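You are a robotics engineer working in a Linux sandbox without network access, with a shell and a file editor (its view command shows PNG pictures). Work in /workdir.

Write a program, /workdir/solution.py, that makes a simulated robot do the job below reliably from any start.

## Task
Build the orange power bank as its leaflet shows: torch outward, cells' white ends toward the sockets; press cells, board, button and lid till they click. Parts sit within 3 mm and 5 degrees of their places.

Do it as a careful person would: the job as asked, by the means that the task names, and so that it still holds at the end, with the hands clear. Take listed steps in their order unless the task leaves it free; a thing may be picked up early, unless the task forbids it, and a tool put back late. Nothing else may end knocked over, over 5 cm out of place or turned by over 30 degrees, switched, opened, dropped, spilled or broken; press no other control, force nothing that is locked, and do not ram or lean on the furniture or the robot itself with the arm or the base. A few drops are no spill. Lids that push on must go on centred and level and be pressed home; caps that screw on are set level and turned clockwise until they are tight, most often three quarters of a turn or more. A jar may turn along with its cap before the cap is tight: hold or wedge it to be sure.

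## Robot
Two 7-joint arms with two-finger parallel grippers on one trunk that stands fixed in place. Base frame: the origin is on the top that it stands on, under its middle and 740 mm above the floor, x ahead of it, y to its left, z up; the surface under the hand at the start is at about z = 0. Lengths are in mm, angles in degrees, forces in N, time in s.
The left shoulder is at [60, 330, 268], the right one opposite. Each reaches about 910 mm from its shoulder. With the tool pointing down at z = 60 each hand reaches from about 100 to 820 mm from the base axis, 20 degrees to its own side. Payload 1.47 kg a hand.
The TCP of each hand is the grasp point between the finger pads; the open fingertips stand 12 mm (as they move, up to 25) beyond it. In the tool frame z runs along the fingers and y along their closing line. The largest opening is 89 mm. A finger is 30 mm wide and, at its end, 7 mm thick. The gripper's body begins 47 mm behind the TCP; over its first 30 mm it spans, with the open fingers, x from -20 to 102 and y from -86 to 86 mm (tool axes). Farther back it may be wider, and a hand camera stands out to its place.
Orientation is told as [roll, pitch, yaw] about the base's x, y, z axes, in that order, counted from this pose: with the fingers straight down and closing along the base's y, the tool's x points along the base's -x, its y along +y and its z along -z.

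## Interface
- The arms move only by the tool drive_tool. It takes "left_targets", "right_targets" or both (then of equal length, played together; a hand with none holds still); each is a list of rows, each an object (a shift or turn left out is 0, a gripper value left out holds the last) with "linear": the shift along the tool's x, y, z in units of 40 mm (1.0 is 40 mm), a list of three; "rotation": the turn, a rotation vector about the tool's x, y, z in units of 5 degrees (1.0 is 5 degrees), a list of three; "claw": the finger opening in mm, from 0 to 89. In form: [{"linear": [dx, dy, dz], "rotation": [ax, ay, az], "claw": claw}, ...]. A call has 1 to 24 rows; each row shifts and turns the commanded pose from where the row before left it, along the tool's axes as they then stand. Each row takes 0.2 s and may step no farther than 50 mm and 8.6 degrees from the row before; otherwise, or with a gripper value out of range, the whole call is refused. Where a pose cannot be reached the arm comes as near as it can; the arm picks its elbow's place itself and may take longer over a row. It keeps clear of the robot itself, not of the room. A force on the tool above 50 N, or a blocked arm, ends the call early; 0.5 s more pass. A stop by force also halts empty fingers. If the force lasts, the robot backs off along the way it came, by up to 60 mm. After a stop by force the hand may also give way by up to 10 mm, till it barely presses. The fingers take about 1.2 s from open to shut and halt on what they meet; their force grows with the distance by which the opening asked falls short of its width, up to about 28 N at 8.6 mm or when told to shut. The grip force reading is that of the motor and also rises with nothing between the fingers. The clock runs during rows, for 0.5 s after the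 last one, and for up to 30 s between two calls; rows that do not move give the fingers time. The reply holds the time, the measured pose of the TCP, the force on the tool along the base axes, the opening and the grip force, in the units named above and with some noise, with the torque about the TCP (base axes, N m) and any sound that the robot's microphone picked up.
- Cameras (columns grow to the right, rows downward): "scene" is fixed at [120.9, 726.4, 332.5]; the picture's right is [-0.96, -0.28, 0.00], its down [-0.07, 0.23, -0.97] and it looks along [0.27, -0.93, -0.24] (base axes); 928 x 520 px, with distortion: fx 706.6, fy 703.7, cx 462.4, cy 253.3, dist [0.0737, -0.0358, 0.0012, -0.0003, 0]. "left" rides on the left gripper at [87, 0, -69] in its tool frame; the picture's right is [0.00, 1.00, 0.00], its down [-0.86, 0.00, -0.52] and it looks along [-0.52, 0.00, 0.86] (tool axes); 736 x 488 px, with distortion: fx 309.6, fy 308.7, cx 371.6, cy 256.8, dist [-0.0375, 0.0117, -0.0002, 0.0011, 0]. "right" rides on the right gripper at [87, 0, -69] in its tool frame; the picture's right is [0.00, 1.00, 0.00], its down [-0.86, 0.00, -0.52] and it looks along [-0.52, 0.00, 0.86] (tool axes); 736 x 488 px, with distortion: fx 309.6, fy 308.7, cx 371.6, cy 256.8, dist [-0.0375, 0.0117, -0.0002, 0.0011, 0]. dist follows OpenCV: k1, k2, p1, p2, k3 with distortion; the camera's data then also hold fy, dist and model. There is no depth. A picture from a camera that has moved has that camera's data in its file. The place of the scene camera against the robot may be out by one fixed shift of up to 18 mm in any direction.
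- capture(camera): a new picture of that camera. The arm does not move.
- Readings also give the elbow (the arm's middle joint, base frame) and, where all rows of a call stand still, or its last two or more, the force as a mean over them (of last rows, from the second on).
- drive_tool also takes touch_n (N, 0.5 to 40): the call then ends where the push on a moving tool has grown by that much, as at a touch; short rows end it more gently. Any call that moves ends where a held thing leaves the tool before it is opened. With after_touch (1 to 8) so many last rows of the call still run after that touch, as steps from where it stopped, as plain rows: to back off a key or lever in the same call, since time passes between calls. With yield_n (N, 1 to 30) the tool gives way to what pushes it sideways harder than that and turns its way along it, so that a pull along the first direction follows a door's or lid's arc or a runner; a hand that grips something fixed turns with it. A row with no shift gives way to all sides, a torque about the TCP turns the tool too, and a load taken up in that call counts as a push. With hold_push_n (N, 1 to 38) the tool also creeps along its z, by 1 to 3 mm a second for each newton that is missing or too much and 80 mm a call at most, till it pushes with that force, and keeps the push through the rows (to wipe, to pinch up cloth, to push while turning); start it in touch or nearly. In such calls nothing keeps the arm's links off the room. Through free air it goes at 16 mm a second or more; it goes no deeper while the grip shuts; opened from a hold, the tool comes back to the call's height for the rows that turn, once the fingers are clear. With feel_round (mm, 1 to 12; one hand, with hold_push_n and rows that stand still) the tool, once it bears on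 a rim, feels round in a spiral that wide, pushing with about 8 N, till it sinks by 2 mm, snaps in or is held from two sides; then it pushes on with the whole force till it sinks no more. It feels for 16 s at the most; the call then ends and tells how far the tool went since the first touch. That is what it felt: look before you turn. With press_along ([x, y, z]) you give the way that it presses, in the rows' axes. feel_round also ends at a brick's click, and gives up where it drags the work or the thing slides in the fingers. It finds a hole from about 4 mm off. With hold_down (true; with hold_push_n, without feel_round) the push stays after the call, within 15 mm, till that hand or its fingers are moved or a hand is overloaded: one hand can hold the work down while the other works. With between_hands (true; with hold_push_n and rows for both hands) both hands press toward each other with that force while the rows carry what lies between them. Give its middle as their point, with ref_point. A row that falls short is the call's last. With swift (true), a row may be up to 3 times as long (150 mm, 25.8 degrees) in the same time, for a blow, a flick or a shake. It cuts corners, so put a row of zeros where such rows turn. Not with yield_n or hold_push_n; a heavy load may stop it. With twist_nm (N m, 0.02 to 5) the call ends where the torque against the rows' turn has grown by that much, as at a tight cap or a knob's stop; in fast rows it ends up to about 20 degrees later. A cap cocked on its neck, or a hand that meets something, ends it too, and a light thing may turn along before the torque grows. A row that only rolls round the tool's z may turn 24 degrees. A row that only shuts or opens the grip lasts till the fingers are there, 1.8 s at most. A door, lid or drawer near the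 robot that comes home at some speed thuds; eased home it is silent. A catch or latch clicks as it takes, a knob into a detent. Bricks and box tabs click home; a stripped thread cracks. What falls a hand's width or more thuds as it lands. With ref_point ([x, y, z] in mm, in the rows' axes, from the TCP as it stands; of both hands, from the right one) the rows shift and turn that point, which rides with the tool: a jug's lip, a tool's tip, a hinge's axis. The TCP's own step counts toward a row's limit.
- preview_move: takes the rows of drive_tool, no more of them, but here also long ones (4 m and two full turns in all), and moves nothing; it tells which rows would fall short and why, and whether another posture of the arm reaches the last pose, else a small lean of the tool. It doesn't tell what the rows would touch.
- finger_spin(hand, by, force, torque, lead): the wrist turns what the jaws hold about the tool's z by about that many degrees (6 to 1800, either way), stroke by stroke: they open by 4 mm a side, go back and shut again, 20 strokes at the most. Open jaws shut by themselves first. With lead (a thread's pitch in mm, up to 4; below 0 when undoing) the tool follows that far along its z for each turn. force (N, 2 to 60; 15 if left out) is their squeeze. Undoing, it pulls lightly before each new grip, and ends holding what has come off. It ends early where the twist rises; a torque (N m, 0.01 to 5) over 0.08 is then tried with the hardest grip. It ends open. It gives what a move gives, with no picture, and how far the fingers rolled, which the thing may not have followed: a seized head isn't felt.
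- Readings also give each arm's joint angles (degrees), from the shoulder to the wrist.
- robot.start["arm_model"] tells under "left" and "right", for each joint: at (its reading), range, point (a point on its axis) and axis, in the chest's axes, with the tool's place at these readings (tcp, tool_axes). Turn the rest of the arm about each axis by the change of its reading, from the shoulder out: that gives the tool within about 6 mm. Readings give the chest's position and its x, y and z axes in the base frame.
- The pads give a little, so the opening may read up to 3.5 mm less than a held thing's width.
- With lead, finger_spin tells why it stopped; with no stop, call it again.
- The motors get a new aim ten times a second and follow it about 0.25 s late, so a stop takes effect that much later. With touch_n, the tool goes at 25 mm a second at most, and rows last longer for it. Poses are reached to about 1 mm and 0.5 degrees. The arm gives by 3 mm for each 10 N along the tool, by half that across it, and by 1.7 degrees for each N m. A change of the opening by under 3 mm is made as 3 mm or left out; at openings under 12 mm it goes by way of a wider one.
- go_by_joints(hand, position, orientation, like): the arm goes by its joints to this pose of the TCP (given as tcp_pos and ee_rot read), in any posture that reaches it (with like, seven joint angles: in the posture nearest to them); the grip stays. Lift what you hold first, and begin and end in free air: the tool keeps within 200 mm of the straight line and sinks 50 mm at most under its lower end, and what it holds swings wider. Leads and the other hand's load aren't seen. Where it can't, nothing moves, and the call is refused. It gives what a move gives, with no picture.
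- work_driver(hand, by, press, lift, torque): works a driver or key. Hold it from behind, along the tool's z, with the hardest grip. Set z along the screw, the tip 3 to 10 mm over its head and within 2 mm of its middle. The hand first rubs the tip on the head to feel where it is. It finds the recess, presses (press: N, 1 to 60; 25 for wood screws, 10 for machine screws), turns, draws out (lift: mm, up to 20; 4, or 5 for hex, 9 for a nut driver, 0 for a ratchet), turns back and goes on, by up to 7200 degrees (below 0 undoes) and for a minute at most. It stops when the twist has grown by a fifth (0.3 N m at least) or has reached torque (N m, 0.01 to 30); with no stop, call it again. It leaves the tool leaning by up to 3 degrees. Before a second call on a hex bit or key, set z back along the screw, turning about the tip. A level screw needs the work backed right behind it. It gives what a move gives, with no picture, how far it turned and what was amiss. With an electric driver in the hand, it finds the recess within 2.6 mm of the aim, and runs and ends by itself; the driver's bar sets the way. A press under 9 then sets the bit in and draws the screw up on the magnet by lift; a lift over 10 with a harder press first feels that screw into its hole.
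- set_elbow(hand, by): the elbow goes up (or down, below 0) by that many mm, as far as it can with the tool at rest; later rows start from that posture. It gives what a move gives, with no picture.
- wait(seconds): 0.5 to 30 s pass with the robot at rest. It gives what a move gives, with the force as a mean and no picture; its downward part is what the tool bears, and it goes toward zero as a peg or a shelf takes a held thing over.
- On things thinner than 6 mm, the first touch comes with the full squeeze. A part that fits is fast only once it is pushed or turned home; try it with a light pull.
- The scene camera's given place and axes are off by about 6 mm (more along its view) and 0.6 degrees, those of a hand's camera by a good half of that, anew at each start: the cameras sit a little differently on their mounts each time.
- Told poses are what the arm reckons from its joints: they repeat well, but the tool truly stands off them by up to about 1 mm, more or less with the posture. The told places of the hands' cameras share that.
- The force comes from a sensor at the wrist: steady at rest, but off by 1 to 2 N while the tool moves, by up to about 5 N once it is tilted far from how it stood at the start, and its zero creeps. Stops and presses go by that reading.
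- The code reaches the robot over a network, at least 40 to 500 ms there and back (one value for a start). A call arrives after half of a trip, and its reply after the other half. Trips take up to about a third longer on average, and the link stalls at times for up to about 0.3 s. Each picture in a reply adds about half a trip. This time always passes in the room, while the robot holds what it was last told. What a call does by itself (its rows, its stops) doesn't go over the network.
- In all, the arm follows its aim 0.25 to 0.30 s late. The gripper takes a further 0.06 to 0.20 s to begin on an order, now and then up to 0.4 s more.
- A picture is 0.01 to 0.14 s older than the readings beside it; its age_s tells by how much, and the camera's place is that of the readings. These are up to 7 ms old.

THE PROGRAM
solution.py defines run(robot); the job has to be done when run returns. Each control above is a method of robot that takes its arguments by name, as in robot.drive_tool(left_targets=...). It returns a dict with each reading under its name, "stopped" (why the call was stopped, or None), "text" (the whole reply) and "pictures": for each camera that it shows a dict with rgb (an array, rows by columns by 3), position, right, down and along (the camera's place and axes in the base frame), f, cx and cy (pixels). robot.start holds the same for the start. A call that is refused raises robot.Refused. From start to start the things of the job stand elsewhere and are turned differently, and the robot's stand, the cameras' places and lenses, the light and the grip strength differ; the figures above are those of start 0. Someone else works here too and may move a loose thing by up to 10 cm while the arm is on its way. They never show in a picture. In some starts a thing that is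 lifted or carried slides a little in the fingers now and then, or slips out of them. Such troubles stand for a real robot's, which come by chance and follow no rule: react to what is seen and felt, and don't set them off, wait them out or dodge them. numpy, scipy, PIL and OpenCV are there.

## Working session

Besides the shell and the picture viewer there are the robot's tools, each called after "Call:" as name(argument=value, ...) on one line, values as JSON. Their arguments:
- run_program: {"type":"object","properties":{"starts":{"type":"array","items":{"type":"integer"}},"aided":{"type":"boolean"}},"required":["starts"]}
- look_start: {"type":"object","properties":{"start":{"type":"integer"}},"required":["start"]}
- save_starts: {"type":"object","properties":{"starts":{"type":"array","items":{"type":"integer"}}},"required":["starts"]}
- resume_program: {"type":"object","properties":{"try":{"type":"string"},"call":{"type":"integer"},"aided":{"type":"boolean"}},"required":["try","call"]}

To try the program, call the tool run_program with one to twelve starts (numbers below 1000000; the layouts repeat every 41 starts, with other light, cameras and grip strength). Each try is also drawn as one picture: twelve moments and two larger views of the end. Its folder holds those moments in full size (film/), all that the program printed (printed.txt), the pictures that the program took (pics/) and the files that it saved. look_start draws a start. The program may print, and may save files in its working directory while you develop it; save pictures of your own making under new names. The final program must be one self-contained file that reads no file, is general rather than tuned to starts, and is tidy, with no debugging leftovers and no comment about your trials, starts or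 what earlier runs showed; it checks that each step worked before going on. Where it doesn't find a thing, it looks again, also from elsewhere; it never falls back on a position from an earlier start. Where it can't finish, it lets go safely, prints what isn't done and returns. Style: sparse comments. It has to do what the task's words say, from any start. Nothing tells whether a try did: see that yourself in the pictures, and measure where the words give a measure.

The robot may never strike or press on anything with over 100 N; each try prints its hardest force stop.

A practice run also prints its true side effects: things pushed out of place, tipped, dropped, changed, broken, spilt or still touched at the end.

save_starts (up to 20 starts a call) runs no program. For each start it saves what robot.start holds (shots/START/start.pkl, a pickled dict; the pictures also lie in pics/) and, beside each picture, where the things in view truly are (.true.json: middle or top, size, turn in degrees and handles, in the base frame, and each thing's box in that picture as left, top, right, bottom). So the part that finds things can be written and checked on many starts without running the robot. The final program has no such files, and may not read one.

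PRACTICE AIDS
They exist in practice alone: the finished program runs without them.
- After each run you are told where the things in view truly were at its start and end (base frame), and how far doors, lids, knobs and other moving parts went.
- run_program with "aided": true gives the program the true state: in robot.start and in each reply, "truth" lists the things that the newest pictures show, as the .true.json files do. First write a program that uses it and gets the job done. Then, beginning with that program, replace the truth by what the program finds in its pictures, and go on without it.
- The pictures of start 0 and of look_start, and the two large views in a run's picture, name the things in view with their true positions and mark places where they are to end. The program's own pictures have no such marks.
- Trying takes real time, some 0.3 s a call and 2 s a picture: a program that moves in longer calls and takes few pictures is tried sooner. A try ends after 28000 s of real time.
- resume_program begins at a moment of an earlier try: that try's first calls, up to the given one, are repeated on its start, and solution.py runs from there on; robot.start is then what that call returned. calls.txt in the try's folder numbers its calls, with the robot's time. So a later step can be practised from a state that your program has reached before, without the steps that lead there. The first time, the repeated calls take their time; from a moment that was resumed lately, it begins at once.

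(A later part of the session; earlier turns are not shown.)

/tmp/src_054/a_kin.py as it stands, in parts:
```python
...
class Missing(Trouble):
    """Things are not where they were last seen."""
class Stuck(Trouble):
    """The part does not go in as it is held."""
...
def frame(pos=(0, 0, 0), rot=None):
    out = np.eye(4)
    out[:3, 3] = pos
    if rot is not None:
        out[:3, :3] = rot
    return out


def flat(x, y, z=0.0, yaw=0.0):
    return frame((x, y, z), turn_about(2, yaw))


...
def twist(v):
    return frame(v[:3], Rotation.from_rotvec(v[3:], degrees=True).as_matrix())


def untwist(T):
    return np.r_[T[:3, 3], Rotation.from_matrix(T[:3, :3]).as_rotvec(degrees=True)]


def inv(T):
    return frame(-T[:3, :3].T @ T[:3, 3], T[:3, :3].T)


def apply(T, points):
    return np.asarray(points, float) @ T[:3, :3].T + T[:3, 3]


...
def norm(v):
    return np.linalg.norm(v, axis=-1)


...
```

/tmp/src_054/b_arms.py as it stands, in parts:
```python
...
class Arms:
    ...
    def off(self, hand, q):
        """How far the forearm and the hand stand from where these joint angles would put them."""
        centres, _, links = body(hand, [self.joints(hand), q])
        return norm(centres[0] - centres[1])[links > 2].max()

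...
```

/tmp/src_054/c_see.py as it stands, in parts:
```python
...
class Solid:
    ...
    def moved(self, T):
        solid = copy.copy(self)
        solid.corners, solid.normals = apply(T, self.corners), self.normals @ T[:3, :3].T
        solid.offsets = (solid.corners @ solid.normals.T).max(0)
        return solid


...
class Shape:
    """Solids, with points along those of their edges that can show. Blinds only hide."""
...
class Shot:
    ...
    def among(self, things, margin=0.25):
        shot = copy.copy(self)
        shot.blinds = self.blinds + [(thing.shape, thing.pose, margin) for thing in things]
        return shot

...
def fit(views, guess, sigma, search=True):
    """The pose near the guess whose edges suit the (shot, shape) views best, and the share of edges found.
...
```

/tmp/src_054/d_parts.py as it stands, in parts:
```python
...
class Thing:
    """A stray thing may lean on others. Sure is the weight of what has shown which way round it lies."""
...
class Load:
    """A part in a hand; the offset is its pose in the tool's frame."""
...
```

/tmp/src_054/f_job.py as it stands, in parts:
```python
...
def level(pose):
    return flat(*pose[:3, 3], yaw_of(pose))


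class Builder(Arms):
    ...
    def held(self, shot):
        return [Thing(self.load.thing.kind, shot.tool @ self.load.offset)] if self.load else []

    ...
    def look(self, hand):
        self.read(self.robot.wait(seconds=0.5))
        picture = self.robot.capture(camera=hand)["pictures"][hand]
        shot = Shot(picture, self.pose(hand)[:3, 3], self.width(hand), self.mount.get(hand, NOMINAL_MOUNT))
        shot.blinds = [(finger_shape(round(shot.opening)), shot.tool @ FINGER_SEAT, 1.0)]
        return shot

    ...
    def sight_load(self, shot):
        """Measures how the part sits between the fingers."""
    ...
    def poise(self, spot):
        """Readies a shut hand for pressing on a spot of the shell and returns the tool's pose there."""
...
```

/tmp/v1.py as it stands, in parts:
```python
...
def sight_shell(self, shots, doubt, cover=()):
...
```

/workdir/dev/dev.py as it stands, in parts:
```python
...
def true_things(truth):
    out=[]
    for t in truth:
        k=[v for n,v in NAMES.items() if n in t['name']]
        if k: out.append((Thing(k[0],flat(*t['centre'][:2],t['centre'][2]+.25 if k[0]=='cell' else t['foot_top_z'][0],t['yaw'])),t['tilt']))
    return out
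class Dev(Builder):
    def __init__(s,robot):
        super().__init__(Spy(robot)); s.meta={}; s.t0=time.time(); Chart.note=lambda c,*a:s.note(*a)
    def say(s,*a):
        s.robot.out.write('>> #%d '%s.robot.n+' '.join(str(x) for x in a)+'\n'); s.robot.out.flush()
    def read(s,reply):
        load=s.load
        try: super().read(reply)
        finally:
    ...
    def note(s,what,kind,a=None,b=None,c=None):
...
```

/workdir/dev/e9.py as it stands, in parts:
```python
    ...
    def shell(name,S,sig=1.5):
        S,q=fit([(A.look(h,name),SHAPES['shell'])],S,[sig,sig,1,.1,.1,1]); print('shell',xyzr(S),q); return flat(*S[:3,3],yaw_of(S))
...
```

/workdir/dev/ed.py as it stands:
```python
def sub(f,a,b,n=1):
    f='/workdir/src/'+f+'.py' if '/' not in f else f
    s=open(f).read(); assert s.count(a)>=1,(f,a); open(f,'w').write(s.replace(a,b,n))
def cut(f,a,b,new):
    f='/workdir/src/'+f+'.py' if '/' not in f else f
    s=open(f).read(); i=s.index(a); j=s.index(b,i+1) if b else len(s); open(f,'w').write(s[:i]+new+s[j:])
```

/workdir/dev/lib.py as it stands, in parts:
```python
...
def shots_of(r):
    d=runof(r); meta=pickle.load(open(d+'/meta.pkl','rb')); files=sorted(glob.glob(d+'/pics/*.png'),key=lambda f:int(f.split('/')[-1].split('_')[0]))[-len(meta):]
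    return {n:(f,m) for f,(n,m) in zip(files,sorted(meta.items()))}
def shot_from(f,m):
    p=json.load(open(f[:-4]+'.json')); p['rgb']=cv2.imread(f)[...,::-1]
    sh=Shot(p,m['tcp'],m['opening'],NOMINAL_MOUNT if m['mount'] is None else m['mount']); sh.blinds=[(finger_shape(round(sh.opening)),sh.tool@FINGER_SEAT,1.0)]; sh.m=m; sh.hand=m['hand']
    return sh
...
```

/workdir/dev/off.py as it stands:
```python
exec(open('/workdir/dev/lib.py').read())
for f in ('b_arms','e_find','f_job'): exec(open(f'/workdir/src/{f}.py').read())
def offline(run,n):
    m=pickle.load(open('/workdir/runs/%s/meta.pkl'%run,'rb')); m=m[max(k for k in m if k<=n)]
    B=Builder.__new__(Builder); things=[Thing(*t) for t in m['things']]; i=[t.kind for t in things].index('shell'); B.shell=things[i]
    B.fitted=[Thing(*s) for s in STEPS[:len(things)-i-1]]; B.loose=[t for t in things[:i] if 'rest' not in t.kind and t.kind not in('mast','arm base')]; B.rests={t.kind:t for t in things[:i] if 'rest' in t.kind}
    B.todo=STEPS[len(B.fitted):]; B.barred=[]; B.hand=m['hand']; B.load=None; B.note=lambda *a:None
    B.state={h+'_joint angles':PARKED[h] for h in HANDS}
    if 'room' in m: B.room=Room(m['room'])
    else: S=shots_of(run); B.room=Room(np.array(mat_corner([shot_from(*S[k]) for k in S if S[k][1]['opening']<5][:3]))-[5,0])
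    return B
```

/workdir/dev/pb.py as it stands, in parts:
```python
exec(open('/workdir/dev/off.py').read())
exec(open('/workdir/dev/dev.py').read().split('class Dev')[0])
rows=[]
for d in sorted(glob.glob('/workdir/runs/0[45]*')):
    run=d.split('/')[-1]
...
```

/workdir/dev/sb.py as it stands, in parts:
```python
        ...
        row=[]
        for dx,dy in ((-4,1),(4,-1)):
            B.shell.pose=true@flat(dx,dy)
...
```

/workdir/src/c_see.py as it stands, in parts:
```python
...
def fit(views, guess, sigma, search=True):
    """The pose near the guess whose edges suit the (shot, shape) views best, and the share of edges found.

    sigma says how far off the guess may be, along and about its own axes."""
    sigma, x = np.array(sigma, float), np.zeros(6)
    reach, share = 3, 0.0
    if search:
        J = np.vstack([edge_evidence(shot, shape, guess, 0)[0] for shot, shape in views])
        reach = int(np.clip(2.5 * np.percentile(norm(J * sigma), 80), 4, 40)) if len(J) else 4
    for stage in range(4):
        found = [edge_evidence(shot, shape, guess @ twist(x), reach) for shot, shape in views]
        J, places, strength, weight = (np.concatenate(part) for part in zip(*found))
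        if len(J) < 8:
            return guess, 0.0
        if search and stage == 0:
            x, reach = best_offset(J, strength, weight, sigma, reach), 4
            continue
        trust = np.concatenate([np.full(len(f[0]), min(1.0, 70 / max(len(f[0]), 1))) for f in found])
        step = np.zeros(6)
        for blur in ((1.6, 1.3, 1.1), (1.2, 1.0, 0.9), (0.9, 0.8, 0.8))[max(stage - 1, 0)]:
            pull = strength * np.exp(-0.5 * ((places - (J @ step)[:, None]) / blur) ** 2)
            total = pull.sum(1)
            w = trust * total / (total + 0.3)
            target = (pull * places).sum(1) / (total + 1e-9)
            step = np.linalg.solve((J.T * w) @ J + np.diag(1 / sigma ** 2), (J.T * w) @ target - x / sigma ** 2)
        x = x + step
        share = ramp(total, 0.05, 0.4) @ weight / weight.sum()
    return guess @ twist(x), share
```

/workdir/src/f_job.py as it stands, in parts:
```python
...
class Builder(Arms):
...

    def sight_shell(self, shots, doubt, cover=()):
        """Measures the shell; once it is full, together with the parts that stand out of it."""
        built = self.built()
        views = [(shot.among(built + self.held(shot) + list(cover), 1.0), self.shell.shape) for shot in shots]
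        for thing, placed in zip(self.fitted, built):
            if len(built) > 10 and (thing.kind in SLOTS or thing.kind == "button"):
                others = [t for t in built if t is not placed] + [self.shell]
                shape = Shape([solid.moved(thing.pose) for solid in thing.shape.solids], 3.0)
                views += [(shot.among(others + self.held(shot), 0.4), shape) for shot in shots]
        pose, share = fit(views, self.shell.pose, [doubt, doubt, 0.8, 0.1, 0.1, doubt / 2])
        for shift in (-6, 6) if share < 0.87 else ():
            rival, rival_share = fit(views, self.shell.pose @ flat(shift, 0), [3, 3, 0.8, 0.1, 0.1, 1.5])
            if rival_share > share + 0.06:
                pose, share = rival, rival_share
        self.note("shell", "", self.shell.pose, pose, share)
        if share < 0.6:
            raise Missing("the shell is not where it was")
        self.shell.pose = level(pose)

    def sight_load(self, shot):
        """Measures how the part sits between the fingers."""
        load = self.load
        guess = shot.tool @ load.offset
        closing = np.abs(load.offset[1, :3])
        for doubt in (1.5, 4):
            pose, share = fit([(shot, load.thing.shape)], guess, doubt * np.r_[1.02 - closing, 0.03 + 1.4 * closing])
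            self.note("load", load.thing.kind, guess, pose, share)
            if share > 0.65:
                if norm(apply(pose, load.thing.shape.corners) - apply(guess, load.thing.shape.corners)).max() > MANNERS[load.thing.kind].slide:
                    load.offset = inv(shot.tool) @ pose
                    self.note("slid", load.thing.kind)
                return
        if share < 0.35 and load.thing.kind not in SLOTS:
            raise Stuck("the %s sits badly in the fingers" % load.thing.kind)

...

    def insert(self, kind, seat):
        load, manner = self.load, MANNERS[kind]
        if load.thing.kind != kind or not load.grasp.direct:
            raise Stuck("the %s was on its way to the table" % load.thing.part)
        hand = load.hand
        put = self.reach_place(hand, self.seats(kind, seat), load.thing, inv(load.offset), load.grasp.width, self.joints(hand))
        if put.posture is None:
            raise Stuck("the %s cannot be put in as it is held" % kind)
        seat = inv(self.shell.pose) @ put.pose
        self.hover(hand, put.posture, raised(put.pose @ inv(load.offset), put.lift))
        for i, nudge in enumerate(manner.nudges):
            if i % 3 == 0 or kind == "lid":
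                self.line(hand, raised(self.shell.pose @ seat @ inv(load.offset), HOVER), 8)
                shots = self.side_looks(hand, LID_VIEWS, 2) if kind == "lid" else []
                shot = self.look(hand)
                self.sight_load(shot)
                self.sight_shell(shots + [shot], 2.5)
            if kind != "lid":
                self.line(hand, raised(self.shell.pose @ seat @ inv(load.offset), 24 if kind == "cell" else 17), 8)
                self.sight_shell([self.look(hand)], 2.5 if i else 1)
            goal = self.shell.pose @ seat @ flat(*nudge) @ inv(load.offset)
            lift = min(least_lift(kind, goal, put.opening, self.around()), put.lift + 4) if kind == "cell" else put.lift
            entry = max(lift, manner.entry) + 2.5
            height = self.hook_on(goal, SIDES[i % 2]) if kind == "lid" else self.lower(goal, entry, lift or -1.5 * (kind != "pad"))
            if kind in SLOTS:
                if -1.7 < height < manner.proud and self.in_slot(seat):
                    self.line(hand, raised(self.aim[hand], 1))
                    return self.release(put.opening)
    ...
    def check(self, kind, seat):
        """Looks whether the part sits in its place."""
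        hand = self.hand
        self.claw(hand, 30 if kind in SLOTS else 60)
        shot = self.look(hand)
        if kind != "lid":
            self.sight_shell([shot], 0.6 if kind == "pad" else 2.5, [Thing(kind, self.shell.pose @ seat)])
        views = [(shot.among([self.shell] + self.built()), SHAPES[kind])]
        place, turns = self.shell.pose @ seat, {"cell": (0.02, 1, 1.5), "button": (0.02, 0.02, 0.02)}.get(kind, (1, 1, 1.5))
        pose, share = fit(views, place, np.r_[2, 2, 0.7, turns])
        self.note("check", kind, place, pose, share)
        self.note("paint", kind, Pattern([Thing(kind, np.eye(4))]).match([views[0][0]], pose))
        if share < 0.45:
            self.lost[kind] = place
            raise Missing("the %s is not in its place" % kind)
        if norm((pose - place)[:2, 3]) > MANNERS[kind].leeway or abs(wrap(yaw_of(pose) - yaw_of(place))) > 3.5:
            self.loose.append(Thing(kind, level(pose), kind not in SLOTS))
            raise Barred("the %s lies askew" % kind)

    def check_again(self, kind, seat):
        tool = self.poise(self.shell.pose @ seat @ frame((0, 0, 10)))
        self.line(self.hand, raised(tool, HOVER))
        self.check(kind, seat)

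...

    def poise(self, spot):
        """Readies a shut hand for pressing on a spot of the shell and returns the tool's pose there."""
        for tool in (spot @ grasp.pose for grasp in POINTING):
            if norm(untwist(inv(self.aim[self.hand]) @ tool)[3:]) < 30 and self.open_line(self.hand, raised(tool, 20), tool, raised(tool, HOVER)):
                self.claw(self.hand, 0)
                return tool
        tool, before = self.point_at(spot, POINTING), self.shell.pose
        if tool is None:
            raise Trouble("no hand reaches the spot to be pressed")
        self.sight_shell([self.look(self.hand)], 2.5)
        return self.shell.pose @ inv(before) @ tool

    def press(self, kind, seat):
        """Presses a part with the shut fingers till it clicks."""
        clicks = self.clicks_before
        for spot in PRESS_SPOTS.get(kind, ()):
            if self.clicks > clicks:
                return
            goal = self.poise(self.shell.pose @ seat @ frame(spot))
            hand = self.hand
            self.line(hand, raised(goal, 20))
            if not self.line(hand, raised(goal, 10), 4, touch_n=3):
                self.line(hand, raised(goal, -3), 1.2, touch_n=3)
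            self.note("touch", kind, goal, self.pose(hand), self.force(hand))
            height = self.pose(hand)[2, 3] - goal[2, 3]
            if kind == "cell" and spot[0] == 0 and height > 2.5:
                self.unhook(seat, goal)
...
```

```bash
cd /workdir && cat > /tmp/e1.py <<'E'
exec(open('/workdir/dev/ed.py').read())
sub('c_see','''    return guess @ twist(x), share
''','''    return guess @ twist(x), share


def fit_lengthwise(views, guess, sigma):
    """A long thing's sides suit it however far it has slid, so a poor fit is tried again from either end."""
    pose, share = fit(views, guess, sigma)
    rivals = [fit(views, guess @ flat(shift, 0), sigma) for shift in (-7, 7) if share < 0.87]
    return max([(pose, share)] + [rival for rival in rivals if rival[1] > share + 0.1], key=lambda found: found[1])
''')
cut('f_job','    def sight_shell(','    def sight_load(','''    def sight_shell(self, shots, doubt, cover=()):
        """Measures the shell together with the parts that are fast in it, since its own ends are often hidden."""
        built = self.built()
        views = [(shot.among(built + self.held(shot) + list(cover), 1.0), self.shell.shape) for shot in shots]
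        for thing, placed in zip(self.fitted, built):
            if len(built) > 3 and thing.kind not in ("cell", "pad"):
                others = [t for t in built if t is not placed] + [self.shell, *cover]
                shape = Shape([solid.moved(thing.pose) for solid in thing.shape.solids], 3.0)
                views += [(shot.among(others + self.held(shot), 0.4), shape) for shot in shots]
        pose, share = (fit_lengthwise if doubt > 2 else fit)(views, self.shell.pose, [doubt, doubt, 0.8, 0.1, 0.1, doubt / 2])
        self.note("shell", "", self.shell.pose, pose, share)
        if share < 0.6:
            raise Missing("the shell is not where it was")
        self.shell.pose = level(pose)

''')
E
cat dev/ed.py; python3 /tmp/e1.py; cat > dev/lb.py <<'E'
exec(open('/workdir/dev/off.py').read())
exec(open('/workdir/dev/dev.py').read().split('class Dev')[0])
for d in sorted(glob.glob('/workdir/runs/0[45]*')):
    run=d.split('/')[-1]
    if run[:3]<sys.argv[1]: continue
    try: S=shots_of(run)
    except Exception: continue
    N=sorted(S)
    for n,(f,m) in S.items():
        if not any(x[:2]==('load','lid') for x in m['fits']) or not any(x[0]=='shell' for x in m['fits']): continue
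        ks=[k for k in N if n-13<k<=n and S[k][1]['load'] and (k==n or not S[k][1]['fits'])][-3:]
        shots=[shot_from(*S[k]) for k in ks]
        things=[Thing(*t) for t in m['things']]; i=[t.kind for t in things].index('shell')
        B=Builder.__new__(Builder); B.shell=things[i]; out=[]; B.note=lambda *a:out.append(a)
        B.fitted=[Thing(t.kind,inv(B.shell.pose)@t.pose) for t in things[i+1:]]; B.load=Load(m['hand'],Thing('lid',np.eye(4)),None,m['load'][1],0)
        old=[x for x in m['fits'] if x[0]=='shell'][-1][3]
        try: B.sight_shell(shots,2.5)
        except Missing: print(run,n,'missing'); continue
        s='%s %d n=%d vs old %s %.2f'%(run,n,len(shots),untwist(inv(old)@B.shell.pose)[[0,1,5]].round(1),out[-1][-1])
        built=B.built()
        for pad in [t for t in built if t.kind=='pad']:
            views=[(sh.among([t for t in built if t is not pad]+[B.shell]+B.held(sh)),pad.shape) for sh in shots]
            p,sh=fit_lengthwise(views,pad.pose,[2,2,0.7,1,1,1.5])
            T=[(t,tl) for t,tl in true_things(m['truth']) if t.kind=='pad']
            tr=min([apply(inv(pad.pose),t.pose[:3,3]) for t,_ in T],key=norm).round(1) if T else None
            s+=' | %s %.2f true %s'%(untwist(inv(pad.pose)@p)[[0,1,2,5]].round(1),sh,tr)
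        print(s)
E
timeout 570 python3 dev/lb.py 047
```

```text
def sub(f,a,b,n=1):
    f='/workdir/src/'+f+'.py' if '/' not in f else f
    s=open(f).read(); assert s.count(a)>=1,(f,a); open(f,'w').write(s.replace(a,b,n))
def cut(f,a,b,new):
    f='/workdir/src/'+f+'.py' if '/' not in f else f
    s=open(f).read(); i=s.index(a); j=s.index(b,i+1) if b else len(s); open(f,'w').write(s[:i]+new+s[j:])
047_start1 864 n=3 vs old [0. 0. 0.] 0.91 | [ 1.4 -1.  -0.3 -0. ] 0.87 true [ 1.2 -1.5 -0.4] | [ 0.5 -1.1  0.  -0. ] 0.87 true [ 0.  -1.2 -0.4]
047_start4 996 n=3 vs old [-0.  0.  0.] 0.82 | [-1.   0.6 -0.5  0.2] 0.82 true [-0.8  0.3 -1.2] | [-0.1  0.1 -0.2  0.1] 0.76 true [-0.3 -0.6 -1.2]
047_start4 1012 n=3 vs old [-0.  0.  0.] 0.90 | [-1.1  0.1 -0.4 -0.2] 0.82 true [-1.  -0.8 -1. ] | [-0.2 -0.2 -0.1 -0.2] 0.74 true [-0.5 -0.7 -1. ]
047_start4 1028 n=3 vs old [-0.  0.  0.] 0.86 | [-1.  -0.  -0.5 -0.1] 0.84 true [-0.9 -0.6 -1. ] | [-0.2 -0.2 -0.1 -0.1] 0.79 true [-0.3 -0.6 -1. ]
047_start4 1046 n=3 vs old [-0.  0.  0.] 0.89 | [-1.   0.  -0.5 -0.1] 0.86 true [-0.8 -0.9 -1.1] | [-0.1 -0.2 -0.1 -0.1] 0.78 true [-0.3 -0.8 -1.1]
048_start41 608 n=3 vs old [-0.1 -0.   0.1] 0.89 | [-0.3  0.  -0.2  0. ] 0.79 true [-1.3 -0.3 -0.1] | [-0.9  0.  -0.3 -0. ] 0.90 true [-1.3 -1.1 -0.1]
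048_start41 624 n=3 vs old [-0.1 -0.1  0.1] 0.87 | [-0.1  0.  -0.1 -0. ] 0.80 true [-1.3 -0.3 -0.5] | [-0.7  0.1 -0.3 -0.1] 0.89 true [-1.3 -1.1 -0.5]
048_start41 640 n=3 vs old [-0.1 -0.1  0.1] 0.89 | [-0.3  0.1 -0.1  0.1] 0.82 true [-1.3 -0.3 -0.4] | [-0.8  0.1 -0.3 -0. ] 0.90 true [-1.3 -1.1 -0.4]
048_start41 656 n=3 vs old [-0.1 -0.   0.1] 0.90 | [-0.3  0.  -0.2  0. ] 0.81 true [-0.8 -1.2 -0.2] | [-0.8  0.1 -0.3 -0.1] 0.91 true [-1.3 -1.1 -0.2]
048_start41 672 n=3 vs old [-0.  -0.   0.1] 0.92 | [-0.3  0.1 -0.1 -0.1] 0.85 true [-0.8 -1.2 -0. ] | [-0.8  0.1 -0.3 -0.1] 0.89 true [-1.2 -1.1 -0. ]
048_start41 688 n=3 vs old [-0.  -0.1  0.1] 0.90 | [-0.2  0.5 -0.2 -0.2] 0.78 true [-0.2  0.1 -0.1] | [-0.7  0.2 -0.3 -0.3] 0.91 true [-1.2 -1.2 -0.1]
048_start43 520 n=3 vs old [0. 0. 0.] 0.91 | [ 0.5  0.1 -0.4  0.2] 0.80 true [ 0.2 -0.1 -0.3] | [ 0.9  0.  -0.3  0.2] 0.86 true [ 0.6 -0.7 -0.3]
048_start49 562 n=2 vs old [-0. -0. -0.] 0.93 | [-0.3  0.1 -0.2  0.1] 0.94 true [ 0.9  1.1 -0.7] | [-0.8 -0.1 -0.2  0.2] 0.79 true [ 0.5  1.2 -0.7]
048_start5 599 n=3 vs old [-0.  0.  0.] 0.84 | [-0.5 -0.1 -0.  -0.1] 0.90 true [-0.2 -0.4 -0.1] | [-0.4 -0.4 -0.3  0.2] 0.77 true [ 0.9 -0.3 -0.1]
048_start50 525 n=3 vs old [ 0. -0. -0.] 0.94 | [-0.2  0.2 -0.5  0.1] 0.91 true [-0.8 -0.2 -0.4] | [-0.2  0.2 -0.   0.1] 0.80 true [-0.3  0.6 -0.4]
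048_start50 543 n=3 vs old [ 0. -0. -0.] 0.95 | [-0.2  0.1 -0.7  0.2] 0.92 true [-0.7 -0.3 -0.2] | [-0.1  0.1 -0.1  0.1] 0.80 true [-0.3  0.6 -0.2]
048_start54 595 n=3 vs old [-0. -0.  0.] 0.86 | [ 1.2 -0.1 -0.5 -0.3] 0.90 true [ 1.2  0.1 -0.7] | [ 0.1 -0.4 -0.5 -0.2] 0.93 true [ 0.3 -0.4 -0.7]
048_start55 615 n=3 vs old [-0.  0.  0.] 0.92 | [-0.5  0.3 -0.5 -0.1] 0.88 true [ 0.9 -0.5 -1.5] | [ 0.3 -0.2 -0.3 -0.3] 0.88 true [ 2.1 -1.7 -1.5]
049_start6 983 n=3 vs old [ 0. -0. -0.] 0.84 | [ 1.1  0.3 -0.3 -0.1] 0.88 true [ 0.6 -0.4 -0.9] | [ 0.1 -0.2 -0.2  0.1] 0.60 true [ 0.1 -0.8 -0.9]
049_start6 999 n=3 vs old [-0. -0. -0.] 0.95 | [ 1.2  0.1 -0.4  0.2] 0.90 true [ 1.4 -0.4 -0.7] | [ 0.3 -0.3 -0.3  0.1] 0.61 true [ 0.1 -0.6 -0.7]
049_start6 1019 n=3 vs old [-0.  0.  0.] 0.96 | [ 1.   0.1 -0.2  0.2] 0.87 true [ 1.4 -0.4 -0.7] | [ 0.2 -0.2 -0.2  0.1] 0.59 true [ 0.1 -0.6 -0.7]
049_start6 1041 n=3 vs old [ 0. -0. -0.] 0.95 | [ 0.9  0.1 -0.2  0.2] 0.90 true [ 1.2 -0.4 -0.8] | [-0.  -0.3 -0.1  0.1] 0.61 true [-0.1 -0.6 -0.8]
050_start44 1732 n=3 vs old [-0. -0.  0.] 0.91 | [-0.7  0.4 -0.7  0.4] 0.80 true [-0.3  0.6 -0.8] | [ 0.1  0.3 -0.6 -0.1] 0.98 true [ 0.7  0.7 -0.8]
050_start44 1748 n=3 vs old [-0.1 -0.   0. ] 0.91 | [-1.2  0.2 -0.1  0.8] 0.77 true [-0.1  0.9 -0.6] | [ 0.2  0.3 -0.5 -0.1] 0.97 true [ 1.   1.  -0.6]
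050_start50 713 n=3 vs old [ 0. -0.  0.] 0.92 | [-1.5 -1.4 -0.8  0.7] 0.94 true [-2.3 -0.9 -0.5] | [-0.4  0.3 -0.4 -0.1] 0.79 true [-0.5  0.4 -0.5]
050_start50 729 n=3 vs old [0. 0. 0.] 0.94 | [-1.5 -1.5 -0.8  0.8] 0.91 true [-2.3 -1.  -0.5] | [-0.5  0.3 -0.3 -0.1] 0.78 true [-0.6  0.3 -0.5]
050_start6 745 n=3 vs old [-0. -0.  0.] 0.84 | [ 0.3 -0.3 -0.3  0.1] 0.90 true [ 0.3 -1.  -0.7] | [ 0.5  0.4 -0.3  0.1] 0.70 true [ 0.   0.2 -0.7]
050_start7 631 n=3 vs old [-0. -0.  0.] 0.91 | [ 1.4 -0.  -0.3 -0. ] 0.56 true [-1.1  0.1 -0.9] | [ 0.4  0.6 -0.5 -0.1] 0.83 true [ 0.2  0.3 -0.9]
050_start7 651 n=3 vs old [-0.  -0.   0.1] 0.93 | [ 1.4  0.1 -0.2 -0. ] 0.57 true [-1.1  0.2 -0.9] | [ 0.4  0.6 -0.5 -0. ] 0.81 true [ 0.3  0.3 -0.9]
050_start7 667 n=3 vs old [-0. -0.  0.] 0.94 | [-0.9  0.  -0.2  0.1] 0.66 true [-1.1  0.3 -0.9] | [ 0.4  0.6 -0.5 -0.1] 0.82 true [ 0.2  0.5 -0.9]
050_start9 757 n=3 vs old [ 0. -0. -0.] 0.94 | [ 0.   0.2 -0.4  0.2] 0.93 true [-0.1 -0.1 -0. ] | [ 0.1 -0.8  0.1  0.4] 0.73 true [-0.2 -1.1 -0. ]
050_start9 773 n=3 vs old [ 0. -0. -0.] 0.93 | [ 0.1  0.1 -0.3  0.2] 0.92 true [-0.  -0.4 -0.3] | [ 0.3 -1.5  0.   0.3] 0.63 true [-0.1 -1.4 -0.3]
050_start9 791 n=3 vs old [ 0. -0. -0.] 0.94 | [-0.   0.2 -0.3  0.2] 0.90 true [ 0.   0.3 -0.2] | [ 0.5 -1.6  0.   0.2] 0.63 true [ 0.4 -1.7 -0.2]
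050_start9 807 n=3 vs old [ 0. -0. -0.] 0.94 | [ 0.   0.2 -0.4  0.2] 0.92 true [-0.1  0.2  0. ] | [ 0.5 -1.7  0.   0.1] 0.68 true [ 0.3 -1.8  0. ]
050_start9 823 n=3 vs old [0. 0. 0.] 0.96 | [ 0.   0.1 -0.3  0.2] 0.92 true [-0.   0.3  0. ] | [ 0.5 -1.7  0.1  0.1] 0.62 true [ 0.4 -1.6  0. ]
050_start9 841 n=3 vs old [0. 0. 0.] 0.90 | [ 0.  -0.2 -0.3  0.3] 0.91 true [-0.8 -0.4  0.1] | [ 4.8 -0.7  0.2  1.2] 0.30 true [  4.5 -10.2   0.1]
050_start9 861 n=3 vs old [0. 0. 0.] 0.82 | [-0.3 -0.1 -0.4 -0.2] 0.91 true [-0.7  0.4 -0.1] | [ 5.4  2.9 -0.1  0.7] 0.20 true [  5.2 -12.4  -5.1]
050_start9 881 n=3 vs old [0. 0. 0.] 0.84 | [-0.3 -0.1 -0.4 -0.2] 0.90 true [-0.8  0.2 -0.4] | [ 5.5  2.5 -0.3  0.2] 0.19 true [  5.1 -12.5  -5.4]
052_start41 20 n=3 vs old [-0.  -0.   0.1] 0.86 | [-0.8 -0.  -0.2  0. ] 0.85 true [73.  -1.2 -0.2] | [ 0.6  0.  -0.3  0.1] 0.92 true [ 0.5 -1.2 -0.2]
052_start41 40 n=3 vs old [-0.  -0.1  0.1] 0.87 | [-2.1  0.2 -0.1 -0.2] 0.87 true [71.6 -0.6  0.1] | [-0.2  0.2 -0.2 -0.1] 0.91 true [-0.9 -0.6  0.1]
052_start41 60 n=3 vs old [-0.1 -0.1  0.1] 0.86 | [-2.1  0.3 -0.  -0.2] 0.86 true [71.9 -0.2 -0. ] | [-0.2  0.2 -0.1 -0.1] 0.89 true [-0.6 -0.2 -0. ]
052_start41 82 n=3 vs old [-0.  -0.   0.1] 0.86 | [-2.1  0.5  0.  -0.1] 0.87 true [72.7 -0.6 -0.1] | [ 0.7  0.4 -0.2 -0.7] 0.91 true [ 0.2 -0.6 -0.1]
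052_start41 102 n=3 vs old [-0.  -0.   0.1] 0.83 | [ 2.4 -4.1 -0.5 -0.3] 0.44 true [ -3.3  37.9 -21.3] | [ 0.9  0.3 -0.4 -0.3] 0.90 true [ 0.7  0.1 -0.3]
052_start41 126 n=3 vs old [-0.1 -0.1  0.1] 0.86 | [ 2.4 -2.4 -1.   0.6] 0.43 true [ -3.7  40.2 -21.5] | [ 0.8  0.5 -0.7 -0.2] 0.88 true [-0.1 -0.2 -0.5]
052_start41 146 n=3 vs old [-0.1 -0.1  0.1] 0.81 | [ 3.3 -2.  -0.1  0.1] 0.37 true [ -6.7  41.8 -21.2] | [ 0.6  0.  -0.2 -0.5] 0.89 true [ 0.9 -0.7 -0.2]
052_start41 166 n=3 vs old [-0.1 -0.1  0.1] 0.83 | [ 2.6  4.  -0.9  0.4] 0.40 true [ -7.7  43.1 -21.1] | [-0.   0.1 -0.2 -0.4] 0.89 true [-0.7 -0.7 -0.1]
053_start82 541 n=3 vs old [-0.  0.  0.] 0.94 | [ 0.  -0.1 -0.4  0. ] 0.92 true [ 0.5 -0.7 -0.5] | [ 0.4 -0.1 -0.3 -0.2] 0.92 true [ 0.3 -0.3 -0.5]
053_start83 577 n=3 vs old [-0. -0.  0.] 0.93 | [ 0.1  0.4  0.  -0.1] 0.87 true [ 0.4 -0.3 -0.4] | [ 0.6  0.5 -0.3 -0.2] 0.94 true [ 1.   0.2 -0.4]
053_start84 545 n=3 vs old [0. 0. 0.] 0.94 | [ 0.1  0.2 -0.3 -0.4] 0.73 true [ 0.5 -0.1 -0.2] | [ 0.1  0.3 -0.   0. ] 0.83 true [ 0.2  0.7 -0.2]
053_start84 566 n=3 vs old [-0.  0.  0.] 0.91 | [ 0.5  0.2 -0.5 -0.3] 0.71 true [ 0.3 -0.1 -0.6] | [ 0.3  0.4 -0.2  0. ] 0.78 true [ 0.1  0.6 -0.6]
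053_start84 590 n=3 vs old [0. 0. 0.] 0.84 | [ 0.5  0.2 -0.5 -0.3] 0.72 true [ 0.9 -0.1 -0.5] | [ 0.4  0.4 -0.2  0. ] 0.80 true [ 0.6  0.5 -0.5]
053_start84 612 n=3 vs old [ 0. -0. -0.] 0.91 | [ 0.2  0.1 -0.6 -0.3] 0.73 true [ 0.4 -0.5 -0.4] | [ 0.2  0.3 -0.3  0. ] 0.80 true [ 0.2  0.2 -0.4]
053_start84 690 n=3 vs old [-0.1 -0.   0. ] 0.84 | [ 0.8  0.2  0.1 -0.4] 0.79 true [ 0.3 -0.1 -0.3] | [ 0.6 -0.1 -0.1 -0. ] 0.78 true [ 0.9 -0.6 -0.3]
053_start85 559 n=3 vs old [-0. -0.  0.] 0.90 | [ 0.4  0.1 -0.5 -0.1] 0.92 true [ 0.8  0.7 -0.5] | [ 0.8  0.4 -0.6 -0.2] 0.97 true [ 1.2  0.4 -0.5]
053_start86 517 n=3 vs old [-0.1  0.  -0. ] 0.88 | [-0.6  0.1 -0.1  0.1] 0.99 true [ 0.  -0.5 -0.3] | [ 0.2 -0.4 -0.3 -0.1] 0.99 true [ 0.6 -0.7 -0.3]
053_start87 631 n=3 vs old [-0.  0.  0.] 0.91 | [ 0.4  0.3 -0.6 -0.2] 0.88 true [-0.4  0.4 -0.5] | [-1.1  0.  -0.5 -0.1] 0.93 true [-1.9 -0.6 -0.5]
053_start88 517 n=3 vs old [-0. -0.  0.] 0.88 | [ 0.8 -0.5 -0.3 -0.3] 0.99 true [ 0.8 -0.5 -0.6] | [-0.2 -0.1 -0.6 -0. ] 0.96 true [-0.1 -0.5 -0.6]
053_start89 526 n=3 vs old [0. 0. 0.] 0.88 | [-0.4  0.4 -0.4 -0.5] 0.66 true [-1.2  0.8 -1. ] | [ 1.1  0.4 -0.1 -0.2] 0.81 true [ 0.3  0.8 -1. ]
053_start90 570 n=2 vs old [-0. -0. -0.] 0.89 | [-1.4 -0.2 -0.4  0.1] 0.78 true [-1.9 -0.  -0.1] | [-0.9  0.2 -0.3  0.2] 0.71 true [-1.4  0.6 -0.1]
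053_start90 585 n=2 vs old [-0. -0.  0.] 0.92 | [-2.1  0.1 -0.   0. ] 0.80 true [-2.4  0.3 -0.3] | [ 0.  -0.1 -0.4 -0.3] 0.76 true [ 0.2 -0.  -0.3]
053_start91 605 n=3 vs old [0. 0. 0.] 0.96 | [ 0.3  0.3 -0.6 -0.2] 0.92 true [ 0.6 -0.2 -0.6] | [-0.2  0.2 -0.5  0.1] 0.85 true [-0.3 -0.6 -0.6]
054_start83 732 n=3 vs old [ 0.  0. -0.] 0.93 | [ 0.2  0.2 -0.3 -0.1] 0.90 true [ 0.1 -0.1 -0.7] | [-0.2 -0.1 -0.5 -0.2] 0.96 true [-0.  -0.7 -0.7]
054_start84 569 n=3 vs old [-0.  0.  0.] 0.94 | [ 0.6 -0.1  0.1 -0. ] 0.76 true [ 0.5 -0.6  0.1] | [-0.   0.4  0.3 -0.2] 0.79 true [0.1 0.  0.1]
054_start92 498 n=3 vs old [-0.1 -0.   0.1] 0.83 | [-1.9  0.6 -0.5  0.4] 0.83 true [-1.5  0.2 -0.3] | [-7.1 -0.1  1.  -0.3] 0.87 true [-7.  -0.5 -0.3]
054_start92 675 n=3 vs old [-0.1 -0.   0.1] 0.80 | [-7.3  1.   0.8 -0.8] 0.85 true [-8.   1.  -0.4] | [-1.3  0.6 -0.5  0.1] 0.71 true [-1.5  0.  -0.4]
054_start92 690 n=3 vs old [-0.1 -0.   0.1] 0.78 | [-7.5 -0.   1.  -1.7] 0.83 true [-8.1  0.1 -0.4] | [-1.2  0.6 -0.4  0.3] 0.66 true [-1.6  0.2 -0.4]
054_start92 832 n=3 vs old [-0.1 -0.   0.1] 0.78 | [-7.1  1.   0.9 -0.7] 0.87 true [-6.8  0.5 -0.1] | [-1.9  0.5 -0.4  0.2] 0.76 true [-1.3  0.7 -0.1]
054_start92 847 n=3 vs old [-0.1 -0.   0.1] 0.80 | [-7.7  4.4  1.  -0.1] 0.75 true [-7.8  4.3 -0.6] | [-1.2  0.8 -0.6  0.3] 0.64 true [-1.3  0.5 -0.6]
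054_start92 862 n=3 vs old [-0.1 -0.1  0.1] 0.74 | [ 0.6 -0.4  0.5 -0.1] 0.21 true [-7.  12.3 -0.1] | [-1.7  0.5 -0.4  0.5] 0.82 true [-1.4  0.5 -0.1]
054_start92 879 n=3 vs old [-0.  -0.1  0.1] 0.75 | [ 0.9 -4.   0.1  1.1] 0.33 true [ -9.3  31.3 -21.5] | [-0.9  0.6 -0.7  0.5] 0.73 true [-1.2  0.  -0.5]
054_start93 521 n=3 vs old [0. 0. 0.] 0.90 | [ 0.9  0.3 -0.6 -0.1] 0.86 true [ 0.6  0.7 -0.6] | [-0.6  0.2 -0.2 -0.3] 0.80 true [-0.4  0.5 -0.6]
054_start94 488 n=3 vs old [-0.  -0.   0.1] 0.89 | [ 0.5 -0.1 -0.3 -0. ] 0.76 true [ 0.8  0.2 -0.4] | [ 0.3  0.8 -0.4  0.1] 0.91 true [ 0.4  0.6 -0.4]
054_start95 529 n=3 vs old [-0. -0.  0.] 0.86 | [ 0.4  0.  -0.6 -0.2] 0.91 true [-0.2  0.  -0.7] | [-0.   0.  -0.6 -0.3] 0.97 true [-0.4  0.4 -0.7]
```

```bash
cd /workdir && cat > /tmp/e2.py <<'E'
exec(open('/workdir/dev/ed.py').read())
sub('f_job','''                self.sight_shell(shots + [shot], 2.5)
''','''                self.sight_shell(shots + [shot], 2.5)
                if kind == "lid" and i and not self.pads_in_place(shots + [shot]):
                    raise Stuck("the lid has shifted a pad")
''')
sub('f_job','''    def insert(self, kind, seat):''','''    def pads_in_place(self, shots):
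        built = self.built()
        for pad in (thing for thing in built if thing.kind == "pad"):
            others = [thing for thing in built if thing is not pad] + [self.shell]
            pose, share = fit_lengthwise([(shot.among(others + self.held(shot)), pad.shape) for shot in shots], pad.pose, [2, 2, 0.7, 1, 1, 1.5])
            self.note("pads", "pad", pad.pose, pose, share)
            if share < 0.5 or norm((pose - pad.pose)[:2, 3]) > 3:
                return False
        return True

    def insert(self, kind, seat):''')
sub('f_job','''            self.sight_shell([shot], 0.6 if kind == "pad" else 2.5, [Thing(kind, self.shell.pose @ seat)])''','''            self.sight_shell([shot], 2.5, [Thing(kind, self.shell.pose @ seat)])''')
sub('f_job','''        pose, share = fit(views, place, np.r_[2, 2, 0.7, turns])''','''        pose, share = (fit_lengthwise if kind == "pad" else fit)(views, place, np.r_[2, 2, 0.7, turns])''')
sub('f_job','''        if share < 0.45:
            self.lost[kind] = place''','''        if share < (0.7 if kind == "pad" else 0.45):
            self.lost[kind] = place''')
sub('f_job','''        tool = self.poise(self.shell.pose @ seat @ frame((0, 0, 10)))''','''        tool = self.poise(kind, seat, (0, 0, 10))''')
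sub('f_job','''    def poise(self, spot):
        """Readies a shut hand for pressing on a spot of the shell and returns the tool's pose there."""
''','''    def poise(self, kind, seat, point):
        """Readies a shut hand for pressing on a point of a seated part and returns the tool's pose there."""
        spot = self.shell.pose @ seat @ frame(point)
''')
sub('f_job','''        self.sight_shell([self.look(self.hand)], 2.5)
        return self.shell.pose @ inv(before) @ tool''','''        if kind != "lid":
            self.sight_shell([self.look(self.hand)], 2.5, [Thing(kind, before @ seat)])
        return self.shell.pose @ inv(before) @ tool''')
sub('f_job','''goal = self.poise(self.shell.pose @ seat @ frame(spot))''','''goal = self.poise(kind, seat, spot)''')
E
python3 /tmp/e2.py; sed -i 's/for dx,dy in ((-4,1),(4,-1)):/for dx,dy in ((-4,1),(0,0),(4,-1)):/' dev/sb.py; (timeout 570 python3 dev/sb.py 053,054,050 'range(9,11)' > /tmp/o1 &  timeout 570 python3 dev/sb.py 043,044,046,047,048,049 'range(9,11)' > /tmp/o2; wait); tail -28 /tmp/o1; echo; tail -28 /tmp/o2
```

```text
050_start44 1141 10 True [[2.4, -0.1, 0.1], [2.2, -0.1, 0.0], [2.6, 0.1, -0.1]]
050_start44 1149 10 False [[0.3, 0.1, 0.0], [0.1, 0.2, -0.0], [3.3, 0.5, -0.2]]
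053_start84 654 10 False [[-0.1, 0.0, 0.1], [-0.1, 0.1, 0.0], [11.0, 0.0, -0.1]]
054_start92 603 10 False [[0.4, 0.1, 0.1], [0.5, 0.1, 0.1], [6.3, 0.1, -0.0]]
054_start92 636 10 False [[0.5, 0.1, -0.0], [7.0, 0.1, -0.0], [11.3, 0.2, -0.1]]
054_start92 648 10 False [[0.4, -0.1, 0.0], [7.0, -0.1, -0.0], [12.6, -0.1, -0.1]]
054_start92 806 10 False [[0.4, -0.1, 0.0], [7.0, -0.1, -0.0], [0.7, -0.1, -0.0]]
9 189 bad 0 mean [ 0.02 -0.02 -0.  ] sd [0.58 0.31 0.04]
10 246 bad 11 mean [0.1  0.12 0.01] sd [0.52 0.33 0.08]
t 0.18696000767850326

047_start6 1008 10 True [[0.4, 0.0, -0.1], [99.0, 99.0, 99.0], [99.0, 99.0, 99.0]]
047_start6 1011 10 True [[0.5, 0.2, -0.1], [0.5, 0.2, -0.2], [99.0, 99.0, 99.0]]
049_start7 677 10 True [[-0.1, 0.0, 0.1], [-0.1, -0.1, -0.0], [2.5, -0.1, -0.0]]
9 210 bad 0 mean [ 0.15 -0.07  0.01] sd [0.43 0.47 0.05]
10 186 bad 4 mean [0.06 0.09 0.01] sd [0.61 0.44 0.08]
t 0.19054743075611616
```

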